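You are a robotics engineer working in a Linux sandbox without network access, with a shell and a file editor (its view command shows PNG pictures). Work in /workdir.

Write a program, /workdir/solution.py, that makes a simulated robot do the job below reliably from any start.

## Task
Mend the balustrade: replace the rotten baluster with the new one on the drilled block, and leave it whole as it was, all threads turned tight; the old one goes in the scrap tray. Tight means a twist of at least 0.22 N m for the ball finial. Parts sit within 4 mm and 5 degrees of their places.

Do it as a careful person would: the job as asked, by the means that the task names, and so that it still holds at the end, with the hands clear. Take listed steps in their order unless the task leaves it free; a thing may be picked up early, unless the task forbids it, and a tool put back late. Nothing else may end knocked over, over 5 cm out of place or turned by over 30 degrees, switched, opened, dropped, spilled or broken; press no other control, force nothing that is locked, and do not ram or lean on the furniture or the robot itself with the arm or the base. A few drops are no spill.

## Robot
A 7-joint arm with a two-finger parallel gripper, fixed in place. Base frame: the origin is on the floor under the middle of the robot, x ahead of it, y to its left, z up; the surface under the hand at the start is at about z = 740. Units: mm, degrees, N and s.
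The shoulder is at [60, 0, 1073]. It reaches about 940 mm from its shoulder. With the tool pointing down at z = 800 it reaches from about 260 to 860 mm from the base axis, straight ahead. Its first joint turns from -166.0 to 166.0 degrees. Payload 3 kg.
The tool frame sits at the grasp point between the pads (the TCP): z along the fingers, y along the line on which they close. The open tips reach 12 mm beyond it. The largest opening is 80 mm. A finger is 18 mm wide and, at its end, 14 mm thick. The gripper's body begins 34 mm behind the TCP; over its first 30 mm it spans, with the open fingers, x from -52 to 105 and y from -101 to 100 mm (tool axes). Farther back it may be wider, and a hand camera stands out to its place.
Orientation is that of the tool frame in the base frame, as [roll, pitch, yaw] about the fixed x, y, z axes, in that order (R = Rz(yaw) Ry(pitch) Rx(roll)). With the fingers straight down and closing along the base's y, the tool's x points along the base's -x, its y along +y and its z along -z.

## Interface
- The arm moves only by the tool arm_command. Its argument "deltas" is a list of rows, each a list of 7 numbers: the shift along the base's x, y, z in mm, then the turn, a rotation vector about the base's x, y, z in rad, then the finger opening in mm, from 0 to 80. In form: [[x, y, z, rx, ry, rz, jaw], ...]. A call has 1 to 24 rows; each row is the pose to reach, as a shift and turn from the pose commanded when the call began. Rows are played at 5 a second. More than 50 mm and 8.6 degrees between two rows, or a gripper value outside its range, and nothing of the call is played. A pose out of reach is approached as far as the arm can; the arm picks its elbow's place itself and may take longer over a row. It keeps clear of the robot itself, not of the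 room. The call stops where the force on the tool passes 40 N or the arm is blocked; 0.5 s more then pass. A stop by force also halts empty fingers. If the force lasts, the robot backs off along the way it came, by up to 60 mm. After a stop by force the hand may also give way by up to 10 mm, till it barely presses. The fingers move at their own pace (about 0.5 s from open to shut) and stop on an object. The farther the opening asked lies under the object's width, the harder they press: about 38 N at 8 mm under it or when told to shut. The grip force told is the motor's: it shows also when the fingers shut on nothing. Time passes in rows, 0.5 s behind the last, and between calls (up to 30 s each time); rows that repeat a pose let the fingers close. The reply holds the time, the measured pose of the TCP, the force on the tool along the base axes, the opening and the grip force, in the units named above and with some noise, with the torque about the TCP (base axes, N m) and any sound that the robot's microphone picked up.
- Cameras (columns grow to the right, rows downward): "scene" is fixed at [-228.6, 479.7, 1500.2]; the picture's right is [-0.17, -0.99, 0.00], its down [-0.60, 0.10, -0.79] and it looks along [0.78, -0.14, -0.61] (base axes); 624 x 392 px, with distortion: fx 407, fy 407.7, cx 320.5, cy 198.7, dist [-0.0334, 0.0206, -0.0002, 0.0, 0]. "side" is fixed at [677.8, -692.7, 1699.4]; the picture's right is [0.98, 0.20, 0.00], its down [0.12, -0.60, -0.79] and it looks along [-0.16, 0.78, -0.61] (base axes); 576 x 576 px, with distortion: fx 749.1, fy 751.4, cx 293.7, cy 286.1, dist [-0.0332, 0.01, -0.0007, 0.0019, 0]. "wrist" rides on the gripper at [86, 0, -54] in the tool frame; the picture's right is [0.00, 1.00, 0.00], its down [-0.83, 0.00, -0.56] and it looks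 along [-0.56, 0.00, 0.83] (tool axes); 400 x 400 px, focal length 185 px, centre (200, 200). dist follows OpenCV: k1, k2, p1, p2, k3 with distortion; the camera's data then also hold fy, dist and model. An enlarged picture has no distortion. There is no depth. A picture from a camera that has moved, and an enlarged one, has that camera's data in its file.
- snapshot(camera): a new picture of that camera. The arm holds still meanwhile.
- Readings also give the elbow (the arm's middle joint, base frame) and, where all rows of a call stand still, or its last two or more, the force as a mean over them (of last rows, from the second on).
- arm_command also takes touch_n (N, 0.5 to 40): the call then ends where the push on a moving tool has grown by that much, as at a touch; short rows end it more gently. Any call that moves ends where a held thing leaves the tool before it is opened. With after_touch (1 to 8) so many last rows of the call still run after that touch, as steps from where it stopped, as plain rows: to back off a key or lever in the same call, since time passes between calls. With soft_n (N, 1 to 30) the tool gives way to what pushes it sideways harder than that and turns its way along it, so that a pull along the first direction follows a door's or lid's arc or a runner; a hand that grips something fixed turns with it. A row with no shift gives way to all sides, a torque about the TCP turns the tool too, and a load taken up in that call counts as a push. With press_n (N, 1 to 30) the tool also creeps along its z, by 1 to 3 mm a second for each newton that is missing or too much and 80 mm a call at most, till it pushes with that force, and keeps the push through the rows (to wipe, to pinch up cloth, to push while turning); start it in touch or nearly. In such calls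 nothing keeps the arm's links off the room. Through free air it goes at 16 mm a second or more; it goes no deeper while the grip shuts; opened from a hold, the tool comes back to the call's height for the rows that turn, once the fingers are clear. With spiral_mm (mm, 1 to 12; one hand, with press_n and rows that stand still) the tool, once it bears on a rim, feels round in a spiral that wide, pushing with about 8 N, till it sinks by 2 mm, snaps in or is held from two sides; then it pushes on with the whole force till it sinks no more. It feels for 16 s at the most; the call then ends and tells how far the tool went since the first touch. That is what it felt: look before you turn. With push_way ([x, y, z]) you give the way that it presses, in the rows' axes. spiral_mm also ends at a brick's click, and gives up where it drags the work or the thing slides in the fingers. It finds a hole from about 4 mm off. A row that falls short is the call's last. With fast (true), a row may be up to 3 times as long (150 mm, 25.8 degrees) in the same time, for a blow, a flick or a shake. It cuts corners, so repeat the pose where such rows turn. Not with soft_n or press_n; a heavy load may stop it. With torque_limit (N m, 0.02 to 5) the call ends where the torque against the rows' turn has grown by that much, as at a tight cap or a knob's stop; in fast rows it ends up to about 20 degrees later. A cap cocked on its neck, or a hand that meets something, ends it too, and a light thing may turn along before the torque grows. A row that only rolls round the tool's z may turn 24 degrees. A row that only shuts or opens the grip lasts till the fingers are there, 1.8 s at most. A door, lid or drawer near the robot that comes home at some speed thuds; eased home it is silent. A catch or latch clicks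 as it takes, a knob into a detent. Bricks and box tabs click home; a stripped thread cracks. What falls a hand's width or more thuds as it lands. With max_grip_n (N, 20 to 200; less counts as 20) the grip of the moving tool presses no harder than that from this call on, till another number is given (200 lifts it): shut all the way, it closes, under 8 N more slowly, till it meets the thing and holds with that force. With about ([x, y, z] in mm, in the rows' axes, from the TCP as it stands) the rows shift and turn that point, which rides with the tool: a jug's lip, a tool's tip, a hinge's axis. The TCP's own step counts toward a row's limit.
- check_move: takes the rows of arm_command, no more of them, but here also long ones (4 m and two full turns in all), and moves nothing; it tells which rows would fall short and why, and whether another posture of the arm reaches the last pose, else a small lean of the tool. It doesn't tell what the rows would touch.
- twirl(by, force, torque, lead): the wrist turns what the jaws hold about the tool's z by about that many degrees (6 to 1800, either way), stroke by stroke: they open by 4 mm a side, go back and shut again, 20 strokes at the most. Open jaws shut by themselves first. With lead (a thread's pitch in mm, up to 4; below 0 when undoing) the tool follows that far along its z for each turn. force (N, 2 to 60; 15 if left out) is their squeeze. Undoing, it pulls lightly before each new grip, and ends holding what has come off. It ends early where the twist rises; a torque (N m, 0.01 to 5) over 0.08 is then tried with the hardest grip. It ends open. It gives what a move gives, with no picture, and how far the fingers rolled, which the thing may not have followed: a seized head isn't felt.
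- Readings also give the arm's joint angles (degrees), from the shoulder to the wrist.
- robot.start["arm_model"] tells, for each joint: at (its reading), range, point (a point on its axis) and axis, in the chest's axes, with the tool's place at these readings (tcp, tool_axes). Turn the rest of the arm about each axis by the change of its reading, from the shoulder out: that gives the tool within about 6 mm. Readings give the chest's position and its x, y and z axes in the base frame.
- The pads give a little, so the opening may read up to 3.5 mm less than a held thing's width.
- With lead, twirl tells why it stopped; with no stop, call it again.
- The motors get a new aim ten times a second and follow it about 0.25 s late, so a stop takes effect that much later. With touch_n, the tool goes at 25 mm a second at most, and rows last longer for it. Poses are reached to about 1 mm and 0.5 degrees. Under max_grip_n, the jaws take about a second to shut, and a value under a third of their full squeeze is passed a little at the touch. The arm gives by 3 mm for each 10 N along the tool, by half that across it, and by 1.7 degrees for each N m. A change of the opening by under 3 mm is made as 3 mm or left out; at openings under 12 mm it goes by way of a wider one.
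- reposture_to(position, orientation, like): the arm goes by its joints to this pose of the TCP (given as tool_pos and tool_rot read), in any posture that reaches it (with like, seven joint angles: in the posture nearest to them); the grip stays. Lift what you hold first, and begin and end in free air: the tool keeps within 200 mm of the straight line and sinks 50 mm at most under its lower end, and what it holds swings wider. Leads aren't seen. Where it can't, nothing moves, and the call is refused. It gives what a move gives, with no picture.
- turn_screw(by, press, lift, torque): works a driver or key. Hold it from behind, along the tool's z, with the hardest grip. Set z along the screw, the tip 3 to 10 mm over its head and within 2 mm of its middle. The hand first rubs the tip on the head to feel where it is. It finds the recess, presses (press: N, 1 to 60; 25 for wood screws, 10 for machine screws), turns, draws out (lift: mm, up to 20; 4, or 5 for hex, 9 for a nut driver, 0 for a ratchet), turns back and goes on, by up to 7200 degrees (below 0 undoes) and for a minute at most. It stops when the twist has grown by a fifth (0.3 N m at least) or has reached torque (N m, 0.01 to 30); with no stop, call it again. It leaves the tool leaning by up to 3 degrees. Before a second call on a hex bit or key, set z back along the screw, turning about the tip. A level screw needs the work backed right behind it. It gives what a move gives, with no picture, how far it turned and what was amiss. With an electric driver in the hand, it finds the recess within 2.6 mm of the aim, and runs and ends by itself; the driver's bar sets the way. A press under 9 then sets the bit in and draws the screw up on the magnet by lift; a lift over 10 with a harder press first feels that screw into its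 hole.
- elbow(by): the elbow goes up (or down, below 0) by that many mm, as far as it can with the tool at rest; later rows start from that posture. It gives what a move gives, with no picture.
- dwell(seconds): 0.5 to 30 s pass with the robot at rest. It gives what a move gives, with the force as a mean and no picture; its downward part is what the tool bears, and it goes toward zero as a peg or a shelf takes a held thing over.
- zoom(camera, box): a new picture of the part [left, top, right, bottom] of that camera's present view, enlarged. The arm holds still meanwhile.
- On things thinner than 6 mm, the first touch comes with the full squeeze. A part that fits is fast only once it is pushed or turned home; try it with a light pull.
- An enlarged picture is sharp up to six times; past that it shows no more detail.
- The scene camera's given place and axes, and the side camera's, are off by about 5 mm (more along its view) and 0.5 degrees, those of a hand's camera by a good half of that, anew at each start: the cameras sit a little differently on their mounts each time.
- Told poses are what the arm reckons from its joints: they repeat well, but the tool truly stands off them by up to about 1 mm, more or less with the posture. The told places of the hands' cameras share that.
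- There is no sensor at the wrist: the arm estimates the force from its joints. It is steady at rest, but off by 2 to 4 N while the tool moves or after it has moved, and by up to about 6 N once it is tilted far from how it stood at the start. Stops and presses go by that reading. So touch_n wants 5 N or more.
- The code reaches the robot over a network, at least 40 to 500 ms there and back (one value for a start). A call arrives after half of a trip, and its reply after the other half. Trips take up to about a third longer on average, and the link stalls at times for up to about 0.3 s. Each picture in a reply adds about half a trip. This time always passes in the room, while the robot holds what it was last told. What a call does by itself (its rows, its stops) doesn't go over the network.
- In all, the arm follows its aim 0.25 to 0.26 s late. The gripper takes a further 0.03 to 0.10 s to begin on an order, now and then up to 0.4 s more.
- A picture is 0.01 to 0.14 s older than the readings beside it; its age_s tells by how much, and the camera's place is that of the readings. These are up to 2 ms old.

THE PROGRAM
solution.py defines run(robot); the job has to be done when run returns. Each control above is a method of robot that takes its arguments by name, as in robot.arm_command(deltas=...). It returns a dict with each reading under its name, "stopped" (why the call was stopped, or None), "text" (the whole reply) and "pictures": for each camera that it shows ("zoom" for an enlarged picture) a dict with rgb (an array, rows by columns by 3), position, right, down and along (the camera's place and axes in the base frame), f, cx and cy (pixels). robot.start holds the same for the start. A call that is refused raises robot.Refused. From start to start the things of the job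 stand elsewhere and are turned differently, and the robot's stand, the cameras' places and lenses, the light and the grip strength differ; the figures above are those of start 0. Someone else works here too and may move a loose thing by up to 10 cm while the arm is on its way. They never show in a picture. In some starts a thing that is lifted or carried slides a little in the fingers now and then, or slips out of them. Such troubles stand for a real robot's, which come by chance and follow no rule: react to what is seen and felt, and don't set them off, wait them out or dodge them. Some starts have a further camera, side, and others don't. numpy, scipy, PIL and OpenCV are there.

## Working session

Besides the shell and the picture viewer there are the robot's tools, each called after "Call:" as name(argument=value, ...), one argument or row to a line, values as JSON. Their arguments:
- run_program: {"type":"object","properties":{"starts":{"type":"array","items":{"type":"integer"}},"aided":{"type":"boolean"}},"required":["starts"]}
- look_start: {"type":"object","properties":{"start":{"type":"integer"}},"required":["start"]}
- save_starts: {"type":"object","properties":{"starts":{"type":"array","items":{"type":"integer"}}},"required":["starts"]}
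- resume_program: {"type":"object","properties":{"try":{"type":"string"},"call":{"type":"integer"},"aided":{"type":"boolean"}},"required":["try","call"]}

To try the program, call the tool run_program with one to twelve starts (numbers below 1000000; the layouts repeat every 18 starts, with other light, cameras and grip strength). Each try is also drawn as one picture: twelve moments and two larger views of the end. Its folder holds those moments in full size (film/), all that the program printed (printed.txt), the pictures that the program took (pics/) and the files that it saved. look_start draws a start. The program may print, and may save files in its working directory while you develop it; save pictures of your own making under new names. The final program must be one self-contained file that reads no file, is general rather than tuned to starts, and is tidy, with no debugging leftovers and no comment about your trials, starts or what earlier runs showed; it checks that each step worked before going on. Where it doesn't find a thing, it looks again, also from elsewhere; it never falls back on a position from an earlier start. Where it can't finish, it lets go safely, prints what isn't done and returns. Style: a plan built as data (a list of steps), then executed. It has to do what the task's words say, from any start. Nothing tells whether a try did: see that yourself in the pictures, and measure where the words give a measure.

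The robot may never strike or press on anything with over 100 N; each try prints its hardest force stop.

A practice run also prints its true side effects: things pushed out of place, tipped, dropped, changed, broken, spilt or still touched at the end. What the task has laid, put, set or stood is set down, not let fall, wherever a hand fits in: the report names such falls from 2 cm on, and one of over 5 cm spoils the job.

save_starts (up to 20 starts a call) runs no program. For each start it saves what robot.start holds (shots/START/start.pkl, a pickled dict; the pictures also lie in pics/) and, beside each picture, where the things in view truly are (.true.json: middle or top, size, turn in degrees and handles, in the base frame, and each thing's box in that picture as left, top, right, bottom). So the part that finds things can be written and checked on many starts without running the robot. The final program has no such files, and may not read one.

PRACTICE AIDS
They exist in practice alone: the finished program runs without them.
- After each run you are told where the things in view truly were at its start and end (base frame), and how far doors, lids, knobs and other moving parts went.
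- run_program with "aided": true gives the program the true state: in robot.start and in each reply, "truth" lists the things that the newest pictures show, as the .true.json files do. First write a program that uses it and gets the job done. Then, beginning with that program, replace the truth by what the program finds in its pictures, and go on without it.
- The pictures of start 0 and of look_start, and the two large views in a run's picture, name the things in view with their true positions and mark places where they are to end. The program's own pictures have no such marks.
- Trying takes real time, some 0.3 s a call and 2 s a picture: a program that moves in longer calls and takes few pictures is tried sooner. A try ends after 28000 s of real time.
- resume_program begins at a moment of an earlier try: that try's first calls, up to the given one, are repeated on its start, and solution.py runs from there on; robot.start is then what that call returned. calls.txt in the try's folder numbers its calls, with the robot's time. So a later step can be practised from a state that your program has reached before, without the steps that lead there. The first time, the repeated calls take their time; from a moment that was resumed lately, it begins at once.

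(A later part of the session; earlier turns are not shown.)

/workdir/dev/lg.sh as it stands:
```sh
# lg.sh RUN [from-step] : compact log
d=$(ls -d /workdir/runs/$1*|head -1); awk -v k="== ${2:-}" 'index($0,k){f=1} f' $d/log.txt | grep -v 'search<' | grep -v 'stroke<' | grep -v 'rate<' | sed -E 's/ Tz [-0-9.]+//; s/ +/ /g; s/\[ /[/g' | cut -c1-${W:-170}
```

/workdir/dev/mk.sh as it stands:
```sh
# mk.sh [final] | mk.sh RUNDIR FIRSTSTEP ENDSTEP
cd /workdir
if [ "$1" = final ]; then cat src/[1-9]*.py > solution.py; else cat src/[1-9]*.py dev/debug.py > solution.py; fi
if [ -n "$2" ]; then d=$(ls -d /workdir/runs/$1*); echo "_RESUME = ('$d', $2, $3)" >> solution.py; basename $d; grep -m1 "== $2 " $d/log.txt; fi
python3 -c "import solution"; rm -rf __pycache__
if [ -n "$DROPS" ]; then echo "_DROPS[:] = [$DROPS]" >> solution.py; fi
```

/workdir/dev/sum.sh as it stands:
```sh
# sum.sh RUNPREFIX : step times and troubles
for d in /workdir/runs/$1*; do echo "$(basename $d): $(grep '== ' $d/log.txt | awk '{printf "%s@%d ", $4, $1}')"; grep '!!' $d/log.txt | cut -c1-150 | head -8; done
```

Call:
run_program(
  starts=[213,217,218,219],
)

```text
start 213: the program ran to its end; ended at 1251 s after 579 calls; force stops 0; side effects: none; picture: runs/069_start213/film.png
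truly, at the start (base frame, mm): balustrade sill middle [220.0, -451.0, 846.0], turned -85.0 degrees; baluster middle [213.0, -371.0, 841.0], turned -85.0 degrees; baluster middle [109.0, -619.0, 829.0], turned -143.0 degrees; baluster middle [223.0, -478.0, 841.0], turned -85.0 degrees; baluster middle [227.0, -532.0, 841.0], turned -85.0 degrees; drilled rail middle [220.0, -451.0, 913.0], turned -85.0 degrees; handrail middle [220.0, -451.0, 931.0], turned -85.0 degrees; ball finial middle [209.0, -317.0, 965.0], turned -85.0 degrees; ball finial middle [232.0, -586.0, 965.0], turned -85.0 degrees; rotten baluster middle [218.0, -425.0, 841.0], turned -85.0 degrees; scrap tray top [395.0, -253.0, 744.0], turned -135.0 degrees
truly, at the end (base frame, mm): balustrade sill middle [221.0, -452.0, 846.0], turned -85.0 degrees; baluster middle [214.0, -371.0, 841.0], turned -85.0 degrees; baluster middle [218.0, -426.0, 841.0], turned -163.0 degrees; baluster middle [223.0, -479.0, 841.0], turned -85.0 degrees; baluster middle [228.0, -533.0, 841.0], turned -85.0 degrees; drilled rail middle [221.0, -453.0, 913.0], turned -85.0 degrees; handrail middle [221.0, -453.0, 931.0], turned -85.0 degrees; ball finial middle [210.0, -318.0, 965.0], turned 41.0 degrees; ball finial middle [232.0, -587.0, 965.0], turned 172.0 degrees; rotten baluster middle [398.0, -253.0, 757.0], turned -134.0 degrees; scrap tray top [394.0, -253.0, 744.0], turned -135.0 degrees
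The second finial is tight; it held 0.51 N m.
The first finial is tight; it held 0.40 N m.
The balustrade is mended.

start 217: the program ran to its end; ended at 1573 s after 813 calls; force stops 0; side effects: none; picture: runs/069_start217/film.png
truly, at the start (base frame, mm): balustrade sill middle [782.0, 310.0, 846.0], turned -61.0 degrees; baluster middle [743.0, 381.0, 841.0], turned -61.0 degrees; baluster middle [522.0, 147.0, 829.0], turned -54.0 degrees; baluster middle [796.0, 287.0, 841.0], turned -61.0 degrees; baluster middle [822.0, 239.0, 841.0], turned -61.0 degrees; drilled rail middle [782.0, 310.0, 913.0], turned -61.0 degrees; handrail middle [782.0, 310.0, 931.0], turned -61.0 degrees; ball finial middle [716.0, 428.0, 965.0], turned -61.0 degrees; ball finial middle [848.0, 192.0, 965.0], turned -61.0 degrees; rotten baluster middle [769.0, 334.0, 841.0], turned -61.0 degrees; scrap tray top [452.0, 442.0, 744.0], turned -26.0 degrees
truly, at the end (base frame, mm): balustrade sill middle [781.0, 311.0, 846.0], turned -60.0 degrees; baluster middle [741.0, 381.0, 841.0], turned -60.0 degrees; baluster middle [768.0, 335.0, 841.0], turned 16.0 degrees; baluster middle [794.0, 288.0, 841.0], turned -60.0 degrees; baluster middle [821.0, 241.0, 841.0], turned -60.0 degrees; drilled rail middle [781.0, 311.0, 913.0], turned -61.0 degrees; handrail middle [780.0, 312.0, 931.0], turned -61.0 degrees; ball finial middle [714.0, 428.0, 965.0], turned -114.0 degrees; ball finial middle [848.0, 194.0, 965.0], turned -122.0 degrees; rotten baluster middle [451.0, 438.0, 757.0], turned -26.0 degrees; scrap tray top [452.0, 442.0, 744.0], turned -26.0 degrees; drilled block middle [522.0, 147.0, 752.0], turned -54.0 degrees
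The second finial is tight; it held 0.41 N m.
The first finial is tight; it held 0.46 N m.
The balustrade is mended.

start 218: the program ran to its end; ended at 1436 s after 685 calls; force stops 0; side effects: none; picture: runs/069_start218/film.png
truly, at the start (base frame, mm): balustrade sill middle [727.0, 185.0, 846.0], turned -24.0 degrees; baluster middle [653.0, 217.0, 841.0], turned -24.0 degrees; baluster middle [599.0, 42.0, 829.0], turned -67.0 degrees; baluster middle [752.0, 174.0, 841.0], turned -24.0 degrees; baluster middle [802.0, 152.0, 841.0], turned -24.0 degrees; drilled rail middle [727.0, 185.0, 913.0], turned -24.0 degrees; handrail middle [727.0, 185.0, 931.0], turned -24.0 degrees; ball finial middle [604.0, 239.0, 965.0], turned -24.0 degrees; ball finial middle [851.0, 131.0, 965.0], turned -24.0 degrees; rotten baluster middle [703.0, 195.0, 841.0], turned -24.0 degrees; scrap tray top [359.0, 430.0, 744.0], turned -45.0 degrees
truly, at the end (base frame, mm): balustrade sill middle [728.0, 184.0, 846.0], turned -23.0 degrees; baluster middle [654.0, 217.0, 841.0], turned -23.0 degrees; baluster middle [703.0, 195.0, 841.0], turned 55.0 degrees; baluster middle [752.0, 174.0, 841.0], turned -23.0 degrees; baluster middle [802.0, 153.0, 841.0], turned -23.0 degrees; drilled rail middle [728.0, 185.0, 913.0], turned -23.0 degrees; handrail middle [727.0, 185.0, 931.0], turned -23.0 degrees; ball finial middle [604.0, 238.0, 965.0], turned 158.0 degrees; ball finial middle [851.0, 131.0, 965.0], turned -120.0 degrees; rotten baluster middle [363.0, 435.0, 757.0], turned -45.0 degrees; scrap tray top [359.0, 430.0, 744.0], turned -45.0 degrees
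The second finial is tight; it held 0.63 N m.
The first finial is tight; it held 0.47 N m.
The balustrade is mended.

start 219: the program ran to its end; ended at 931 s after 507 calls; force stops 0; side effects: none; picture: runs/069_start219/film.png
truly, at the start (base frame, mm): balustrade sill middle [466.0, 552.0, 846.0], turned -32.0 degrees; baluster middle [398.0, 595.0, 841.0], turned -32.0 degrees; baluster middle [246.0, 515.0, 829.0], turned -65.0 degrees; baluster middle [489.0, 538.0, 841.0], turned -32.0 degrees; baluster middle [535.0, 509.0, 841.0], turned -32.0 degrees; drilled rail middle [466.0, 552.0, 913.0], turned -32.0 degrees; handrail middle [466.0, 552.0, 931.0], turned -32.0 degrees; ball finial middle [352.0, 623.0, 965.0], turned -32.0 degrees; ball finial middle [581.0, 481.0, 965.0], turned -32.0 degrees; rotten baluster middle [444.0, 566.0, 841.0], turned -32.0 degrees; scrap tray top [79.0, 720.0, 744.0], turned 138.0 degrees
truly, at the end (base frame, mm): balustrade sill middle [465.0, 552.0, 846.0], turned -31.0 degrees; baluster middle [396.0, 594.0, 841.0], turned -31.0 degrees; baluster middle [442.0, 566.0, 841.0], turned -46.0 degrees; baluster middle [488.0, 538.0, 841.0], turned -31.0 degrees; baluster middle [534.0, 510.0, 841.0], turned -31.0 degrees; drilled rail middle [464.0, 553.0, 913.0], turned -31.0 degrees; handrail middle [465.0, 552.0, 931.0], turned -32.0 degrees; ball finial middle [350.0, 622.0, 965.0], turned 73.0 degrees; ball finial middle [580.0, 482.0, 965.0], turned 126.0 degrees; rotten baluster middle [70.0, 709.0, 757.0], turned -42.0 degrees; scrap tray top [79.0, 720.0, 744.0], turned 138.0 degrees
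The second finial is tight; it held 0.62 N m.
The first finial is tight; it held 0.62 N m.
The balustrade is mended.
```

```bash
cd /workdir; sh dev/sum.sh 069 | cut -c1-200; for s in 213 217 218 219; do echo $s; grep -h "comes_away<start\|start_thread<screw_on<f 4\|start_thread<screw_on<f 5" runs/069_start$s/log.txt | sed -E 's/ +/ /g; s/\[ /[/g; s/ J [-0-9 ]+sw [-0-9]+//' | cut -c1-110; grep -c "rake_out" runs/069_start$s/log.txt; grep "reach_for<.*touch_n.*stop\|reach_for<.*touch_n.*touch" runs/069_start$s/log.txt | cut -c1-200; done
```

```text
069_start213: 0@0 1@26 2@43 3@220 4@391 5@435 6@476 7@481 8@534 9@576 10@631 11@691 12@896 13@1235 14@1238 15@1246 
896.2 #393 !! The second finial is tight; it held 0.51 N m.
1235.1 #570 !! The first finial is tight; it held 0.40 N m.
1250.6 #579 !! The balustrade is mended.
069_start217: 0@0 1@19 2@33 3@312 4@558 5@597 6@631 7@636 8@679 9@721 10@766 11@801 12@1235 13@1538 14@1563 15@1569 
1235.5 #637 !! The second finial is tight; it held 0.41 N m.
1538.1 #789 !! The first finial is tight; it held 0.46 N m.
1573.3 #813 !! The balustrade is mended.
069_start218: 0@0 1@21 2@36 3@334 4@491 5@530 6@574 7@581 8@637 9@681 10@733 11@777 12@1004 13@1393 14@1424 15@1431 
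1004.9 #467 !! The second finial is tight; it held 0.63 N m.
1393.7 #661 !! The first finial is tight; it held 0.47 N m.
1436.1 #685 !! The balustrade is mended.
069_start219: 0@0 1@20 2@34 3@184 4@336 5@370 6@401 7@406 8@448 9@481 10@523 11@566 12@750 13@919 14@922 15@928 
750.2 #403 !! The second finial is tight; it held 0.62 N m.
919.5 #498 !! The first finial is tight; it held 0.62 N m.
931.4 #507 !! The balustrade is mended.
213
729.6 #315 start_thread<screw_on<f 4 {'touch_n': 8} [209. -317.3 980.3] F [-0.2 0.4 1.2] Tz -0.03 w 32.0 stopp
740.2 #318 move<comes_away<start_thread 1 [209.3 -316.9 979.6] F [-0.2 1. -7.9] Tz -0.15 w 32.0
741.4 #319 move<comes_away<start_thread 1 [209.4 -317.6 979.4] F [0.3 3.7 -2.6] Tz -0.02 w 32.0
941.2 #412 start_thread<screw_on<f 4 {'touch_n': 8} [232.5 -585.8 981.8] F [0.1 0.8 4.1] Tz 0.09 w 32.0
951.8 #415 move<comes_away<start_thread 1 [232.6 -586.5 980.7] F [1. -1. -7.1] Tz 0.05 w 32.0
953.0 #416 move<comes_away<start_thread 1 [232.6 -586.5 980.7] F [0.3 1.4 -2.5] Tz 0.08 w 32.0
0
217
833.5 #383 start_thread<screw_on<f 4 {'touch_n': 8} [716.3 430. 980.1] F [-1.5 -1.2 3.7] Tz 0.02 w 32.7 stoppe
839.2 #385 move<comes_away<start_thread 1 [716.1 431.3 978.8] F [0.6 -2.7 -2.5] Tz -0.03 w 32.7
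840.0 #386 move<comes_away<start_thread 1 [716.5 431.6 978.8] F [0.2 -3.5 0.2] Tz -0.06 w 32.7
1268.6 #655 start_thread<screw_on<f 4 {'touch_n': 8} [847.9 193.1 981.1] F [0.9 1.7 2.9] Tz 0.01 w 32.7 stoppe
1274.9 #658 move<comes_away<start_thread 1 [847.7 194. 978.7] F [0.5 3.2 -3.1] Tz -0.08 w 32.4
1275.7 #659 move<comes_away<start_thread 1 [847.7 194. 978.7] F [0.1 2.7 1.5] Tz -0.07 w 32.4
0
218
810.6 #364 start_thread<screw_on<f 4 {'touch_n': 8} [604. 239.3 979.4] F [0. -1.1 -0.4] Tz 0.1 w 31.9 stopped 
820.9 #367 move<comes_away<start_thread 1 [602.2 238.2 978.5] F [-1.8 1.3 -7.9] Tz 0.08 w 31.9
822.0 #368 move<comes_away<start_thread 1 [602.8 238.9 978.3] F [-5.1 0.2 -3.8] Tz -0.01 w 31.9
1038.1 #485 start_thread<screw_on<f 4 {'touch_n': 8} [850.7 132.2 979.4] F [-1.1 -0.4 3.7] Tz 0.19 w 32.2
1043.2 #487 move<comes_away<start_thread 1 [850.3 132.5 978.9] F [3.1 -0.6 -5.9] Tz 0.23 w 32.2
1044.2 #488 move<comes_away<start_thread 1 [850.2 132.3 978.9] F [0.2 -1.7 -2.3] Tz 0.22 w 32.2
0
219
596.7 #311 start_thread<screw_on<f 4 {'touch_n': 8} [351.7 624.9 978.1] F [0.8 0.6 4.3] Tz 0.01 w 32.2
606.3 #314 move<comes_away<start_thread 1 [349.9 623.5 977.1] F [-1.4 3.9 -6.6] Tz -0.11 w 32.2
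607.0 #315 move<comes_away<start_thread 1 [350.2 623.8 977.1] F [-3.5 3. -3.1] Tz -0.16 w 32.2
780.6 #421 start_thread<screw_on<f 4 {'touch_n': 8} [582. 484.1 978.4] F [0.2 0.4 4.7] Tz 0.21 w 33.4
790.1 #424 move<comes_away<start_thread 1 [580.4 484.2 977.2] F [-0.9 2.5 -7.9] Tz -0.18 w 33.1
790.9 #425 move<comes_away<start_thread 1 [580.4 484.2 977.2] F [-2.4 1.3 -3.4] Tz -0.18 w 33.1
0
```

```bash
cd /workdir && sh dev/mk.sh 068_start218 9 10
```

```text
068_start218
674.5 #290 == 9 put the drilled rail back
```

Call:
resume_program(
  try="068_start218",
  call=290,
)

```text
start 218: the program ran to its end; ended at 755 s after 41 calls; force stops 0; side effects: none; picture: runs/070_start218/film.png
truly, at the start (base frame, mm): balustrade sill middle [727.0, 185.0, 846.0], turned -24.0 degrees; baluster middle [653.0, 217.0, 841.0], turned -24.0 degrees; baluster middle [599.0, 42.0, 829.0], turned -67.0 degrees; baluster middle [752.0, 174.0, 841.0], turned -24.0 degrees; baluster middle [802.0, 152.0, 841.0], turned -24.0 degrees; drilled rail middle [727.0, 185.0, 913.0], turned -24.0 degrees; handrail middle [727.0, 185.0, 931.0], turned -24.0 degrees; ball finial middle [604.0, 239.0, 965.0], turned -24.0 degrees; ball finial middle [851.0, 131.0, 965.0], turned -24.0 degrees; rotten baluster middle [703.0, 195.0, 841.0], turned -24.0 degrees; scrap tray top [359.0, 430.0, 744.0], turned -45.0 degrees
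truly, at the end (base frame, mm): balustrade sill middle [728.0, 184.0, 846.0], turned -23.0 degrees; baluster middle [654.0, 216.0, 841.0], turned -23.0 degrees; baluster middle [703.0, 194.0, 841.0], turned 55.0 degrees; baluster middle [753.0, 173.0, 841.0], turned -23.0 degrees; baluster middle [802.0, 152.0, 841.0], turned -23.0 degrees; drilled rail middle [727.0, 183.0, 913.0], turned -23.0 degrees; handrail middle [780.0, -109.0, 751.0], turned -19.0 degrees; ball finial middle [479.0, 372.0, 763.0], turned 50.0 degrees; ball finial middle [541.0, 452.0, 763.0], turned -134.0 degrees; rotten baluster middle [366.0, 435.0, 757.0], turned -44.0 degrees; scrap tray top [363.0, 427.0, 744.0], turned -44.0 degrees; drilled block middle [599.0, 42.0, 752.0], turned -67.0 degrees
The balustrade is mended.
```

```bash
cd /workdir && W=150 sh dev/lg.sh 070_start218 9 | sed -E 's/ J [-0-9 ]+sw [-0-9]+//' | head -40
```

```text
 0.0 #291 == 9 put the drilled rail back
677.3 #292 hop<travel<look_from_above 7 [729.4 176.6 1060.4] F [0.4 -0.3 -3.2] w 42.0
677.3 #293 fit0 confirm<locate v1 sill 5 0.86 [727.8 183.5 740.5] yaw 156.3 tilt 0.0 d [-0.2 0.6 0.8] 
677.3 #294 fit1 confirm<check_balusters v2 baluster 1 0.85 [801.8 151. 841.5] yaw 156.3 tilt 0.2 d [-0.2 0.1 -0. ] 
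677.3 #294 fit2 confirm<check_balusters v2 baluster 1 0.83 [752.3 172.6 841.6] yaw 156.3 tilt 0.2 d [-0.2 -0.1 0.1] 
677.3 #294 fit3 confirm<check_balusters v2 new baluster 1 0.83 [703.3 193.9 841.6] yaw 156.3 tilt 0.1 d [0.2 -0.4 0. ] 
677.3 #294 fit4 confirm<check_balusters v2 baluster 1 0.83 [653.6 216. 841.7] yaw 156.3 tilt 0.2 d [-0.1 -0. 0.1] 
677.3 #295 choose reach_for 21 [48.4 -0. 0. ]
684.9 #296 hop<travel<reach_for 24 [246.3 513.1 942.8] F [-0.8 -1.4 -1.8] w 52.2
686.3 #297 hop<travel<reach_for 3 [246.4 513.2 905.5] F [-0.2 0. -3.3] w 52.2
686.3 #298 fit5 confirm<locate v3 drilled rail 1 0.97 [279.6 551.1 747.5] yaw 48.4 tilt 0.0 d [-0.3 0.7 0.3] 
688.9 #299 hop<reach_for<take 6 [279.5 551.5 797.9] F [-1. -1.5 -2. ] w 52.2
691.4 #300 reach_for<take<put_rail_back 9 {'touch_n': 8} [279.9 551.1 766.3] F [-0.8 -1.5 -1.3] w 52.2 stopped in row 6: the force on the tool changed
692.6 #301 reach_for<take<put_rail_back 4 {'touch_n': 8} [279.2 551.3 766.1] F [-1.2 -2.8 5.3] w 52.2 stopped in row 2: the force on the tool changed 
693.8 #302 move<reach_for<take 2 [280.7 550.8 797.9] F [-0.6 -0.2 -0.6] w 52.2
693.8 #303 check uld meet the robot's body; short by 0.0 mm and 47.0 degrees; another posture of the arm reaches the last pose)
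693.8 #303 choose reach_for 22 [228.4 0. -0. ]
699.9 #304 hop<travel<reach_for 23 [313.5 588.3 905.2] F [0.5 -1.2 -1. ] w 52.2
699.9 #305 fit6 confirm<locate v4 drilled rail 1 0.06 [279.7 553.8 747.5] yaw 48.2 tilt 0.0 d [0.1 2.7 -0. ] 
699.9 #307 check nd (1 is at the shoulder); short by 2.0 mm and 84.0 degrees; another posture of the arm reaches the last pose)
699.9 #308 choose reach_for 2 [228.1 -0. 0. ]
706.4 #309 hop<travel<reach_for 16 [313.1 588. 1219.5] F [1. -1.3 -3.2] w 52.2
708.6 #310 reposture [37.1, 19.3, 37.7, 75.0, -11.4, 89.7, -155.0] None
710.5 #311 reposture [62.0, 15.9, 6.0, 75.6, -1.8, 88.5, -160.6] None
714.7 #312 hop<travel<reach_for 17 [301.1 520.5 905.1] F [-1.3 -0.4 -1.4] w 52.2
714.7 #313 fit7 confirm<locate v6 drilled rail 1 0.91 [267.8 483.3 747.2] yaw 48.1 tilt 0.0 d [-0.2 0. -0.3] 
717.3 #314 hop<reach_for<take 6 [267.7 483.5 797.4] F [-0.1 -0.3 -2.6] w 52.2
720.5 #315 reach_for<take<put_rail_back 9 {'touch_n': 8} [267.4 483.3 755.3] F [-0.4 -0.3 -0.3] w 51.9
720.5 #316 fit8 confirm<reach_for v7 drilled rail 1 0.97 [267.8 482.8 747.5] yaw 48.1 tilt 0.3 d [0. -0.5 0.3] 
722.1 #317 move<reach_for<take 1 [267.3 482.6 755.3] F [-0.6 -1.2 -2.7] w 52.2
724.5 #318 take<put_rail_back<f 7 {'max_grip_n': 200} [267.6 482.5 755.4] F [-0.3 -0.3 -2.3] w 37.4
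726.4 #319 pull<lift<_l 5 {'touch_n': 9} [267.7 482.5 770. ] F [-0.7 -1.6 -3.5] w 37.4
732.6 #320 hop<travel<sight_guides 24 [602.1 366.9 1029.8] F [-0.6 -0.7 -3.3] w 37.4
735.6 #321 hop<travel<sight_guides 11 [743.9 220. 1061.6] F [-1.4 1.2 -3.8] w 37.4
735.6 #322 fit9 confirm<locate v8 sill 5 0.84 [727.4 183.8 740.8] yaw 156.3 tilt 0.0 d [-0.4 0.3 0.3] 
735.6 #323 fit10 sight_guides<seat v9 guides 1 0.91 [727.4 184. 740.8] yaw 156.3 tilt 0.0 d [0. 0.2 0. ] 
739.9 #324 hop<hover<seat 12 [728.2 183.7 973.8] F [-2.2 0.3 -3.4] w 37.4
739.9 #325 fit11 check_hold<hover v10 drilled rail 1 0.97 [728.3 184.4 965.5] yaw 156.4 tilt 0.3 d [0.4 0.6 -0.4] 
742.4 #326 move<hover<seat 1 [727.2 183. 974. ] F [-0.3 -0.1 -2.4] w 37.4
747.2 #327 seat<put_rail_back<f 20 {'touch_n': 12} [727. 183.1 961.2] F [0.1 -0.3 -2.3] w 37.4
```

```bash
cd /workdir && sh dev/mk.sh
```

```text
(no output)
```

Call:
run_program(
  starts=[301,302,303,304,305,306,307,308,309,310,311,312],
)

```text
start 301: the program ran to its end; ended at 1498 s after 773 calls; force stops 1, the hardest at 40 N; side effects: none; picture: runs/071_start301/film.png
truly, at the start (base frame, mm): balustrade sill middle [814.0, 149.0, 846.0], turned -118.0 degrees; baluster middle [852.0, 221.0, 841.0], turned -118.0 degrees; baluster middle [596.0, 176.0, 829.0], turned -55.0 degrees; baluster middle [801.0, 126.0, 841.0], turned -118.0 degrees; baluster middle [775.0, 78.0, 841.0], turned -118.0 degrees; drilled rail middle [814.0, 149.0, 913.0], turned -118.0 degrees; handrail middle [814.0, 149.0, 931.0], turned -118.0 degrees; ball finial middle [877.0, 268.0, 965.0], turned -118.0 degrees; ball finial middle [750.0, 30.0, 965.0], turned -118.0 degrees; rotten baluster middle [826.0, 173.0, 841.0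], turned -118.0 degrees; scrap tray top [450.0, 303.0, 744.0], turned 127.0 degrees
truly, at the end (base frame, mm): balustrade sill middle [813.0, 150.0, 846.0], turned -118.0 degrees; baluster middle [851.0, 221.0, 841.0], turned -118.0 degrees; baluster middle [826.0, 173.0, 841.0], turned 118.0 degrees; baluster middle [800.0, 126.0, 841.0], turned -117.0 degrees; baluster middle [775.0, 78.0, 841.0], turned -118.0 degrees; drilled rail middle [813.0, 150.0, 913.0], turned -118.0 degrees; handrail middle [813.0, 149.0, 931.0], turned -118.0 degrees; ball finial middle [877.0, 269.0, 965.0], turned 73.0 degrees; ball finial middle [749.0, 31.0, 965.0], turned 129.0 degrees; rotten baluster middle [446.0, 298.0, 757.0], turned 128.0 degrees; scrap tray top [450.0, 303.0, 744.0], turned 127.0 degrees
put the drilled rail back: the arm was stopped (stopped in row 2: the force on the tool passed its limit at 40 N (the readings are from after the stop); the commanded pose is now the measured one)
The second finial is tight; it held 0.70 N m.
The first finial is tight; it held 0.51 N m.
The balustrade is mended.

start 302: the program ran to its end; ended at 1112 s after 578 calls; force stops 0; side effects: none; picture: runs/071_start302/film.png
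truly, at the start (base frame, mm): balustrade sill middle [536.0, 243.0, 846.0], turned 4.0 degrees; baluster middle [456.0, 237.0, 841.0], turned 4.0 degrees; baluster middle [675.0, -28.0, 829.0], turned -70.0 degrees; baluster middle [563.0, 245.0, 841.0], turned 4.0 degrees; baluster middle [617.0, 249.0, 841.0], turned 4.0 degrees; drilled rail middle [536.0, 243.0, 913.0], turned 4.0 degrees; handrail middle [536.0, 243.0, 931.0], turned 4.0 degrees; ball finial middle [402.0, 233.0, 965.0], turned 4.0 degrees; ball finial middle [671.0, 253.0, 965.0], turned 4.0 degrees; rotten baluster middle [510.0, 241.0, 841.0], turned 4.0 degrees; scrap tray top [324.0, 465.0, 744.0], turned -45.0 degrees
truly, at the end (base frame, mm): balustrade sill middle [537.0, 243.0, 846.0], turned 4.0 degrees; baluster middle [456.0, 238.0, 841.0], turned 4.0 degrees; baluster middle [510.0, 241.0, 841.0], turned 99.0 degrees; baluster middle [564.0, 245.0, 841.0], turned 4.0 degrees; baluster middle [618.0, 248.0, 841.0], turned 4.0 degrees; drilled rail middle [538.0, 243.0, 913.0], turned 4.0 degrees; handrail middle [538.0, 243.0, 931.0], turned 4.0 degrees; ball finial middle [402.0, 234.0, 965.0], turned 67.0 degrees; ball finial middle [672.0, 252.0, 965.0], turned -157.0 degrees; rotten baluster middle [317.0, 463.0, 757.0], turned 138.0 degrees; scrap tray top [324.0, 465.0, 744.0], turned -45.0 degrees
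The second finial is tight; it held 0.42 N m.
The first finial is tight; it held 0.73 N m.
The balustrade is mended.

start 303: the program ran to its end; ended at 1023 s after 523 calls; force stops 0; side effects: none; picture: runs/071_start303/film.png
truly, at the start (base frame, mm): balustrade sill middle [220.0, -451.0, 846.0], turned -85.0 degrees; baluster middle [213.0, -371.0, 841.0], turned -85.0 degrees; baluster middle [109.0, -619.0, 829.0], turned -143.0 degrees; baluster middle [223.0, -478.0, 841.0], turned -85.0 degrees; baluster middle [227.0, -532.0, 841.0], turned -85.0 degrees; drilled rail middle [220.0, -451.0, 913.0], turned -85.0 degrees; handrail middle [220.0, -451.0, 931.0], turned -85.0 degrees; ball finial middle [209.0, -317.0, 965.0], turned -85.0 degrees; ball finial middle [232.0, -586.0, 965.0], turned -85.0 degrees; rotten baluster middle [218.0, -425.0, 841.0], turned -85.0 degrees; scrap tray top [395.0, -253.0, 744.0], turned -135.0 degrees; drilled block middle [109.0, -619.0, 752.0], turned -143.0 degrees
truly, at the end (base frame, mm): balustrade sill middle [221.0, -452.0, 846.0], turned -85.0 degrees; baluster middle [214.0, -372.0, 841.0], turned -85.0 degrees; baluster middle [218.0, -426.0, 841.0], turned -163.0 degrees; baluster middle [223.0, -479.0, 841.0], turned -85.0 degrees; baluster middle [228.0, -533.0, 841.0], turned -85.0 degrees; drilled rail middle [221.0, -453.0, 913.0], turned -85.0 degrees; handrail middle [221.0, -453.0, 931.0], turned -85.0 degrees; ball finial middle [210.0, -318.0, 965.0], turned 22.0 degrees; ball finial middle [232.0, -587.0, 965.0], turned 138.0 degrees; rotten baluster middle [398.0, -253.0, 757.0], turned -135.0 degrees; scrap tray top [395.0, -253.0, 744.0], turned -135.0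 degrees
The second finial is tight; it held 0.68 N m.
The first finial is tight; it held 0.61 N m.
The balustrade is mended.

start 304: the program ran to its end; ended at 1101 s after 618 calls; force stops 0; side effects: none; picture: runs/071_start304/film.png
truly, at the start (base frame, mm): balustrade sill middle [587.0, 379.0, 846.0], turned -105.0 degrees; baluster middle [608.0, 458.0, 841.0], turned -105.0 degrees; baluster middle [751.0, 48.0, 829.0], turned -62.0 degrees; baluster middle [580.0, 353.0, 841.0], turned -105.0 degrees; baluster middle [566.0, 301.0, 841.0], turned -105.0 degrees; drilled rail middle [587.0, 379.0, 913.0], turned -105.0 degrees; handrail middle [587.0, 379.0, 931.0], turned -105.0 degrees; ball finial middle [622.0, 510.0, 965.0], turned -105.0 degrees; ball finial middle [552.0, 249.0, 965.0], turned -105.0 degrees; rotten baluster middle [594.0, 405.0, 841.0], turned -105.0 degrees; scrap tray top [395.0, 536.0, 744.0], turned -45.0 degrees
truly, at the end (base frame, mm): balustrade sill middle [586.0, 380.0, 846.0], turned -105.0 degrees; baluster middle [607.0, 459.0, 841.0], turned -105.0 degrees; baluster middle [593.0, 407.0, 841.0], turned -20.0 degrees; baluster middle [579.0, 354.0, 841.0], turned -105.0 degrees; baluster middle [565.0, 302.0, 841.0], turned -105.0 degrees; drilled rail middle [586.0, 380.0, 913.0], turned -105.0 degrees; handrail middle [586.0, 381.0, 931.0], turned -105.0 degrees; ball finial middle [621.0, 511.0, 965.0], turned 123.0 degrees; ball finial middle [551.0, 250.0, 965.0], turned -164.0 degrees; rotten baluster middle [389.0, 534.0, 757.0], turned -43.0 degrees; scrap tray top [395.0, 536.0, 744.0], turned -45.0 degrees
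The second finial is tight; it held 0.57 N m.
The first finial is tight; it held 0.55 N m.
The balustrade is mended.

start 305: the program ran to its end; ended at 970 s after 529 calls; force stops 0; side effects: none; picture: runs/071_start305/film.png
truly, at the start (base frame, mm): balustrade sill middle [491.0, 189.0, 846.0], turned -47.0 degrees; baluster middle [435.0, 248.0, 841.0], turned -47.0 degrees; baluster middle [746.0, 67.0, 829.0], turned -26.0 degrees; baluster middle [509.0, 169.0, 841.0], turned -47.0 degrees; baluster middle [546.0, 129.0, 841.0], turned -47.0 degrees; drilled rail middle [491.0, 189.0, 913.0], turned -47.0 degrees; handrail middle [491.0, 189.0, 931.0], turned -47.0 degrees; ball finial middle [398.0, 287.0, 965.0], turned -47.0 degrees; ball finial middle [583.0, 90.0, 965.0], turned -47.0 degrees; rotten baluster middle [472.0, 208.0, 841.0], turned -47.0 degrees; scrap tray top [288.0, 430.0, 744.0], turned -45.0 degrees
truly, at the end (base frame, mm): balustrade sill middle [491.0, 189.0, 846.0], turned -47.0 degrees; baluster middle [436.0, 248.0, 841.0], turned -47.0 degrees; baluster middle [473.0, 209.0, 841.0], turned 51.0 degrees; baluster middle [509.0, 169.0, 841.0], turned -47.0 degrees; baluster middle [546.0, 129.0, 841.0], turned -47.0 degrees; drilled rail middle [491.0, 189.0, 913.0], turned -47.0 degrees; handrail middle [491.0, 188.0, 931.0], turned -47.0 degrees; ball finial middle [399.0, 287.0, 965.0], turned -91.0 degrees; ball finial middle [583.0, 90.0, 965.0], turned -33.0 degrees; rotten baluster middle [286.0, 429.0, 757.0], turned -42.0 degrees; scrap tray top [289.0, 431.0, 744.0], turned -45.0 degrees
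The second finial is tight; it held 0.47 N m.
The first finial is tight; it held 0.54 N m.
The balustrade is mended.

start 306: the program ran to its end; ended at 997 s after 558 calls; force stops 0; side effects: none; picture: runs/071_start306/film.png
truly, at the start (base frame, mm): balustrade sill middle [675.0, 327.0, 846.0], turned -48.0 degrees; baluster middle [621.0, 387.0, 841.0], turned -48.0 degrees; baluster middle [727.0, 102.0, 829.0], turned -20.0 degrees; baluster middle [693.0, 307.0, 841.0], turned -48.0 degrees; baluster middle [730.0, 267.0, 841.0], turned -48.0 degrees; drilled rail middle [675.0, 327.0, 913.0], turned -48.0 degrees; handrail middle [675.0, 327.0, 931.0], turned -48.0 degrees; ball finial middle [585.0, 427.0, 965.0], turned -48.0 degrees; ball finial middle [766.0, 227.0, 965.0], turned -48.0 degrees; rotten baluster middle [657.0, 347.0, 841.0], turned -48.0 degrees; scrap tray top [324.0, 536.0, 744.0], turned -45.0 degrees
truly, at the end (base frame, mm): balustrade sill middle [677.0, 327.0, 846.0], turned -48.0 degrees; baluster middle [622.0, 387.0, 841.0], turned -47.0 degrees; baluster middle [658.0, 347.0, 841.0], turned -47.0 degrees; baluster middle [695.0, 307.0, 841.0], turned -48.0 degrees; baluster middle [731.0, 267.0, 841.0], turned -48.0 degrees; drilled rail middle [676.0, 327.0, 913.0], turned -48.0 degrees; handrail middle [676.0, 326.0, 931.0], turned -48.0 degrees; ball finial middle [586.0, 427.0, 965.0], turned -150.0 degrees; ball finial middle [767.0, 227.0, 965.0], turned 22.0 degrees; rotten baluster middle [318.0, 535.0, 757.0], turned -45.0 degrees; scrap tray top [324.0, 536.0, 744.0], turned -45.0 degrees
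The second finial is tight; it held 1.00 N m.
The first finial is tight; it held 0.54 N m.
The balustrade is mended.

start 307: the program ran to its end; ended at 1322 s after 660 calls; force stops 0; side effects: none; picture: runs/071_start307/film.png
truly, at the start (base frame, mm): balustrade sill middle [782.0, 310.0, 846.0], turned -61.0 degrees; baluster middle [743.0, 381.0, 841.0], turned -61.0 degrees; baluster middle [522.0, 147.0, 829.0], turned -54.0 degrees; baluster middle [796.0, 286.0, 841.0], turned -61.0 degrees; baluster middle [822.0, 239.0, 841.0], turned -61.0 degrees; drilled rail middle [782.0, 310.0, 913.0], turned -61.0 degrees; handrail middle [782.0, 310.0, 931.0], turned -61.0 degrees; ball finial middle [716.0, 428.0, 965.0], turned -61.0 degrees; ball finial middle [849.0, 192.0, 965.0], turned -61.0 degrees; rotten baluster middle [769.0, 333.0, 841.0], turned -61.0 degrees; scrap tray top [452.0, 442.0, 744.0], turned -26.0 degrees; drilled block middle [522.0, 147.0, 752.0], turned -54.0 degrees
truly, at the end (base frame, mm): balustrade sill middle [783.0, 311.0, 846.0], turned -61.0 degrees; baluster middle [743.0, 381.0, 841.0], turned -60.0 degrees; baluster middle [769.0, 334.0, 841.0], turned 18.0 degrees; baluster middle [796.0, 287.0, 841.0], turned -60.0 degrees; baluster middle [822.0, 240.0, 841.0], turned -60.0 degrees; drilled rail middle [783.0, 311.0, 913.0], turned -60.0 degrees; handrail middle [782.0, 311.0, 931.0], turned -61.0 degrees; ball finial middle [716.0, 428.0, 965.0], turned -23.0 degrees; ball finial middle [849.0, 193.0, 965.0], turned 123.0 degrees; rotten baluster middle [452.0, 441.0, 757.0], turned -26.0 degrees; scrap tray top [453.0, 443.0, 744.0], turned -26.0 degrees; drilled block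 middle [522.0, 147.0, 752.0], turned -54.0 degrees
The second finial is tight; it held 0.45 N m.
The first finial is tight; it held 0.67 N m.
The balustrade is mended.

start 308: the program ran to its end; ended at 1270 s after 673 calls; force stops 0; side effects: none; picture: runs/071_start308/film.png
truly, at the start (base frame, mm): balustrade sill middle [727.0, 185.0, 846.0], turned -24.0 degrees; baluster middle [653.0, 217.0, 841.0], turned -24.0 degrees; baluster middle [599.0, 42.0, 829.0], turned -67.0 degrees; baluster middle [752.0, 174.0, 841.0], turned -24.0 degrees; baluster middle [801.0, 152.0, 841.0], turned -24.0 degrees; drilled rail middle [727.0, 185.0, 913.0], turned -24.0 degrees; handrail middle [727.0, 185.0, 931.0], turned -24.0 degrees; ball finial middle [603.0, 239.0, 965.0], turned -24.0 degrees; ball finial middle [851.0, 131.0, 965.0], turned -24.0 degrees; rotten baluster middle [702.0, 196.0, 841.0], turned -24.0 degrees; scrap tray top [359.0, 430.0, 744.0], turned -45.0 degrees; drilled block middle [599.0, 42.0, 752.0], turned -67.0 degrees
truly, at the end (base frame, mm): balustrade sill middle [727.0, 185.0, 846.0], turned -23.0 degrees; baluster middle [652.0, 217.0, 841.0], turned -24.0 degrees; baluster middle [702.0, 195.0, 841.0], turned 55.0 degrees; baluster middle [751.0, 174.0, 841.0], turned -23.0 degrees; baluster middle [801.0, 153.0, 841.0], turned -23.0 degrees; drilled rail middle [727.0, 185.0, 913.0], turned -23.0 degrees; handrail middle [728.0, 185.0, 931.0], turned -23.0 degrees; ball finial middle [603.0, 239.0, 965.0], turned -123.0 degrees; ball finial middle [850.0, 131.0, 965.0], turned -122.0 degrees; rotten baluster middle [364.0, 435.0, 757.0], turned -43.0 degrees; scrap tray top [359.0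, 430.0, 744.0], turned -45.0 degrees
The second finial is tight; it held 0.35 N m.
The first finial is tight; it held 0.34 N m.
The balustrade is mended.

start 309: the program ran to its end; ended at 954 s after 508 calls; force stops 0; side effects: none; picture: runs/071_start309/film.png
truly, at the start (base frame, mm): balustrade sill middle [467.0, 552.0, 846.0], turned -32.0 degrees; baluster middle [398.0, 595.0, 841.0], turned -32.0 degrees; baluster middle [246.0, 514.0, 829.0], turned -65.0 degrees; baluster middle [489.0, 538.0, 841.0], turned -32.0 degrees; baluster middle [535.0, 509.0, 841.0], turned -32.0 degrees; drilled rail middle [467.0, 552.0, 913.0], turned -32.0 degrees; handrail middle [467.0, 552.0, 931.0], turned -32.0 degrees; ball finial middle [352.0, 623.0, 965.0], turned -32.0 degrees; ball finial middle [581.0, 480.0, 965.0], turned -32.0 degrees; rotten baluster middle [444.0, 566.0, 841.0], turned -32.0 degrees; scrap tray top [79.0, 720.0, 744.0], turned 138.0 degrees
truly, at the end (base frame, mm): balustrade sill middle [468.0, 554.0, 846.0], turned -32.0 degrees; baluster middle [399.0, 596.0, 841.0], turned -32.0 degrees; baluster middle [445.0, 568.0, 841.0], turned -47.0 degrees; baluster middle [491.0, 539.0, 841.0], turned -32.0 degrees; baluster middle [537.0, 511.0, 841.0], turned -32.0 degrees; drilled rail middle [469.0, 553.0, 913.0], turned -32.0 degrees; handrail middle [468.0, 554.0, 931.0], turned -32.0 degrees; ball finial middle [353.0, 625.0, 965.0], turned 61.0 degrees; ball finial middle [582.0, 482.0, 965.0], turned 81.0 degrees; rotten baluster middle [73.0, 708.0, 757.0], turned -42.0 degrees; scrap tray top [79.0, 720.0, 744.0], turned 138.0 degrees
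The second finial is tight; it held 0.76 N m.
The first finial is tight; it held 0.34 N m.
The balustrade is mended.

start 310: the program ran to its end; ended at 1135 s after 628 calls; force stops 0; side effects: none; picture: runs/071_start310/film.png
truly, at the start (base frame, mm): balustrade sill middle [582.0, -368.0, 846.0], turned -81.0 degrees; baluster middle [570.0, -288.0, 841.0], turned -81.0 degrees; baluster middle [380.0, -298.0, 829.0], turned -53.0 degrees; baluster middle [586.0, -395.0, 841.0], turned -81.0 degrees; baluster middle [594.0, -448.0, 841.0], turned -81.0 degrees; drilled rail middle [582.0, -368.0, 913.0], turned -81.0 degrees; handrail middle [582.0, -368.0, 931.0], turned -81.0 degrees; ball finial middle [562.0, -235.0, 965.0], turned -81.0 degrees; ball finial middle [602.0, -502.0, 965.0], turned -81.0 degrees; rotten baluster middle [578.0, -342.0, 841.0], turned -81.0 degrees; scrap tray top [458.0, 150.0, 744.0], turned -90.0 degrees
truly, at the end (base frame, mm): balustrade sill middle [581.0, -369.0, 846.0], turned -82.0 degrees; baluster middle [570.0, -289.0, 841.0], turned -82.0 degrees; baluster middle [577.0, -343.0, 841.0], turned 58.0 degrees; baluster middle [585.0, -396.0, 841.0], turned -82.0 degrees; baluster middle [593.0, -449.0, 841.0], turned -82.0 degrees; drilled rail middle [582.0, -369.0, 913.0], turned 98.0 degrees; handrail middle [582.0, -368.0, 931.0], turned -82.0 degrees; ball finial middle [562.0, -236.0, 965.0], turned -170.0 degrees; ball finial middle [601.0, -503.0, 965.0], turned 33.0 degrees; rotten baluster middle [465.0, 151.0, 757.0], turned -90.0 degrees; scrap tray top [458.0, 150.0, 744.0], turned -90.0 degrees; drilled block middle [380.0, -298.0, 752.0], turned -53.0 degrees
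put the drilled rail back: the drilled rail slipped out
The second finial is tight; it held 0.39 N m.
The first finial is tight; it held 0.46 N m.
The balustrade is mended.

start 311: the program ran to its end; ended at 1314 s after 684 calls; force stops 0; side effects: none; picture: runs/071_start311/film.png
truly, at the start (base frame, mm): balustrade sill middle [584.0, 348.0, 846.0], turned -28.0 degrees; baluster middle [512.0, 386.0, 841.0], turned -28.0 degrees; baluster middle [409.0, 222.0, 829.0], turned -10.0 degrees; baluster middle [607.0, 335.0, 841.0], turned -28.0 degrees; baluster middle [655.0, 310.0, 841.0], turned -28.0 degrees; drilled rail middle [584.0, 348.0, 913.0], turned -28.0 degrees; handrail middle [584.0, 348.0, 931.0], turned -28.0 degrees; ball finial middle [464.0, 411.0, 965.0], turned -28.0 degrees; ball finial middle [703.0, 285.0, 965.0], turned -28.0 degrees; rotten baluster middle [560.0, 361.0, 841.0], turned -28.0 degrees; scrap tray top [41.0, 677.0, 744.0], turned -45.0 degrees; drilled block middle [409.0, 222.0, 752.0], turned -10.0 degrees
truly, at the end (base frame, mm): balustrade sill middle [582.0, 349.0, 846.0], turned -28.0 degrees; baluster middle [511.0, 388.0, 841.0], turned -28.0 degrees; baluster middle [558.0, 362.0, 841.0], turned 80.0 degrees; baluster middle [606.0, 337.0, 841.0], turned -28.0 degrees; baluster middle [653.0, 311.0, 841.0], turned -28.0 degrees; drilled rail middle [581.0, 350.0, 913.0], turned -28.0 degrees; handrail middle [582.0, 350.0, 931.0], turned -28.0 degrees; ball finial middle [463.0, 413.0, 965.0], turned 79.0 degrees; ball finial middle [652.0, 154.0, 756.0], turned 105.0 degrees; rotten baluster middle [36.0, 672.0, 757.0], turned 134.0 degrees; scrap tray top [41.0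, 678.0, 744.0], turned -45.0 degrees
The second finial is tight; it held 0.60 N m.
screw the first finial tight: the fingers did not get round the first finial
screw the first finial tight: the fingers did not get round the first finial
screw the first finial tight: the fingers did not get round the first finial
screw the first finial tight: the fingers did not get round the first finial
Not done: screw the first finial tight; set the balustrade straight; check the balustrade; stand clear

start 312: the program ran to its end; ended at 1162 s after 612 calls; force stops 0; side effects: none; picture: runs/071_start312/film.png
truly, at the start (base frame, mm): balustrade sill middle [692.0, 330.0, 846.0], turned -16.0 degrees; baluster middle [614.0, 352.0, 841.0], turned -16.0 degrees; baluster middle [505.0, 138.0, 829.0], turned -71.0 degrees; baluster middle [718.0, 322.0, 841.0], turned -16.0 degrees; baluster middle [770.0, 307.0, 841.0], turned -16.0 degrees; drilled rail middle [692.0, 330.0, 913.0], turned -16.0 degrees; handrail middle [692.0, 330.0, 931.0], turned -16.0 degrees; ball finial middle [563.0, 367.0, 965.0], turned -16.0 degrees; ball finial middle [822.0, 292.0, 965.0], turned -16.0 degrees; rotten baluster middle [666.0, 337.0, 841.0], turned -16.0 degrees; scrap tray top [253.0, 536.0, 744.0], turned -45.0 degrees; drilled block middle [505.0, 138.0, 752.0], turned -71.0 degrees
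truly, at the end (base frame, mm): balustrade sill middle [693.0, 330.0, 846.0], turned -16.0 degrees; baluster middle [615.0, 352.0, 841.0], turned -16.0 degrees; baluster middle [667.0, 337.0, 841.0], turned 42.0 degrees; baluster middle [718.0, 322.0, 841.0], turned -17.0 degrees; baluster middle [770.0, 307.0, 841.0], turned -16.0 degrees; drilled rail middle [692.0, 330.0, 913.0], turned -16.0 degrees; handrail middle [693.0, 330.0, 931.0], turned -16.0 degrees; ball finial middle [563.0, 367.0, 965.0], turned -69.0 degrees; ball finial middle [822.0, 292.0, 965.0], turned -108.0 degrees; rotten baluster middle [251.0, 534.0, 757.0], turned -45.0 degrees; scrap tray top [253.0, 536.0, 744.0], turned -45.0 degrees; drilled block middle [505.0, 138.0, 752.0], turned -71.0 degrees
The second finial is tight; it held 0.52 N m.
The first finial is tight; it held 1.02 N m.
The balustrade is mended.
```

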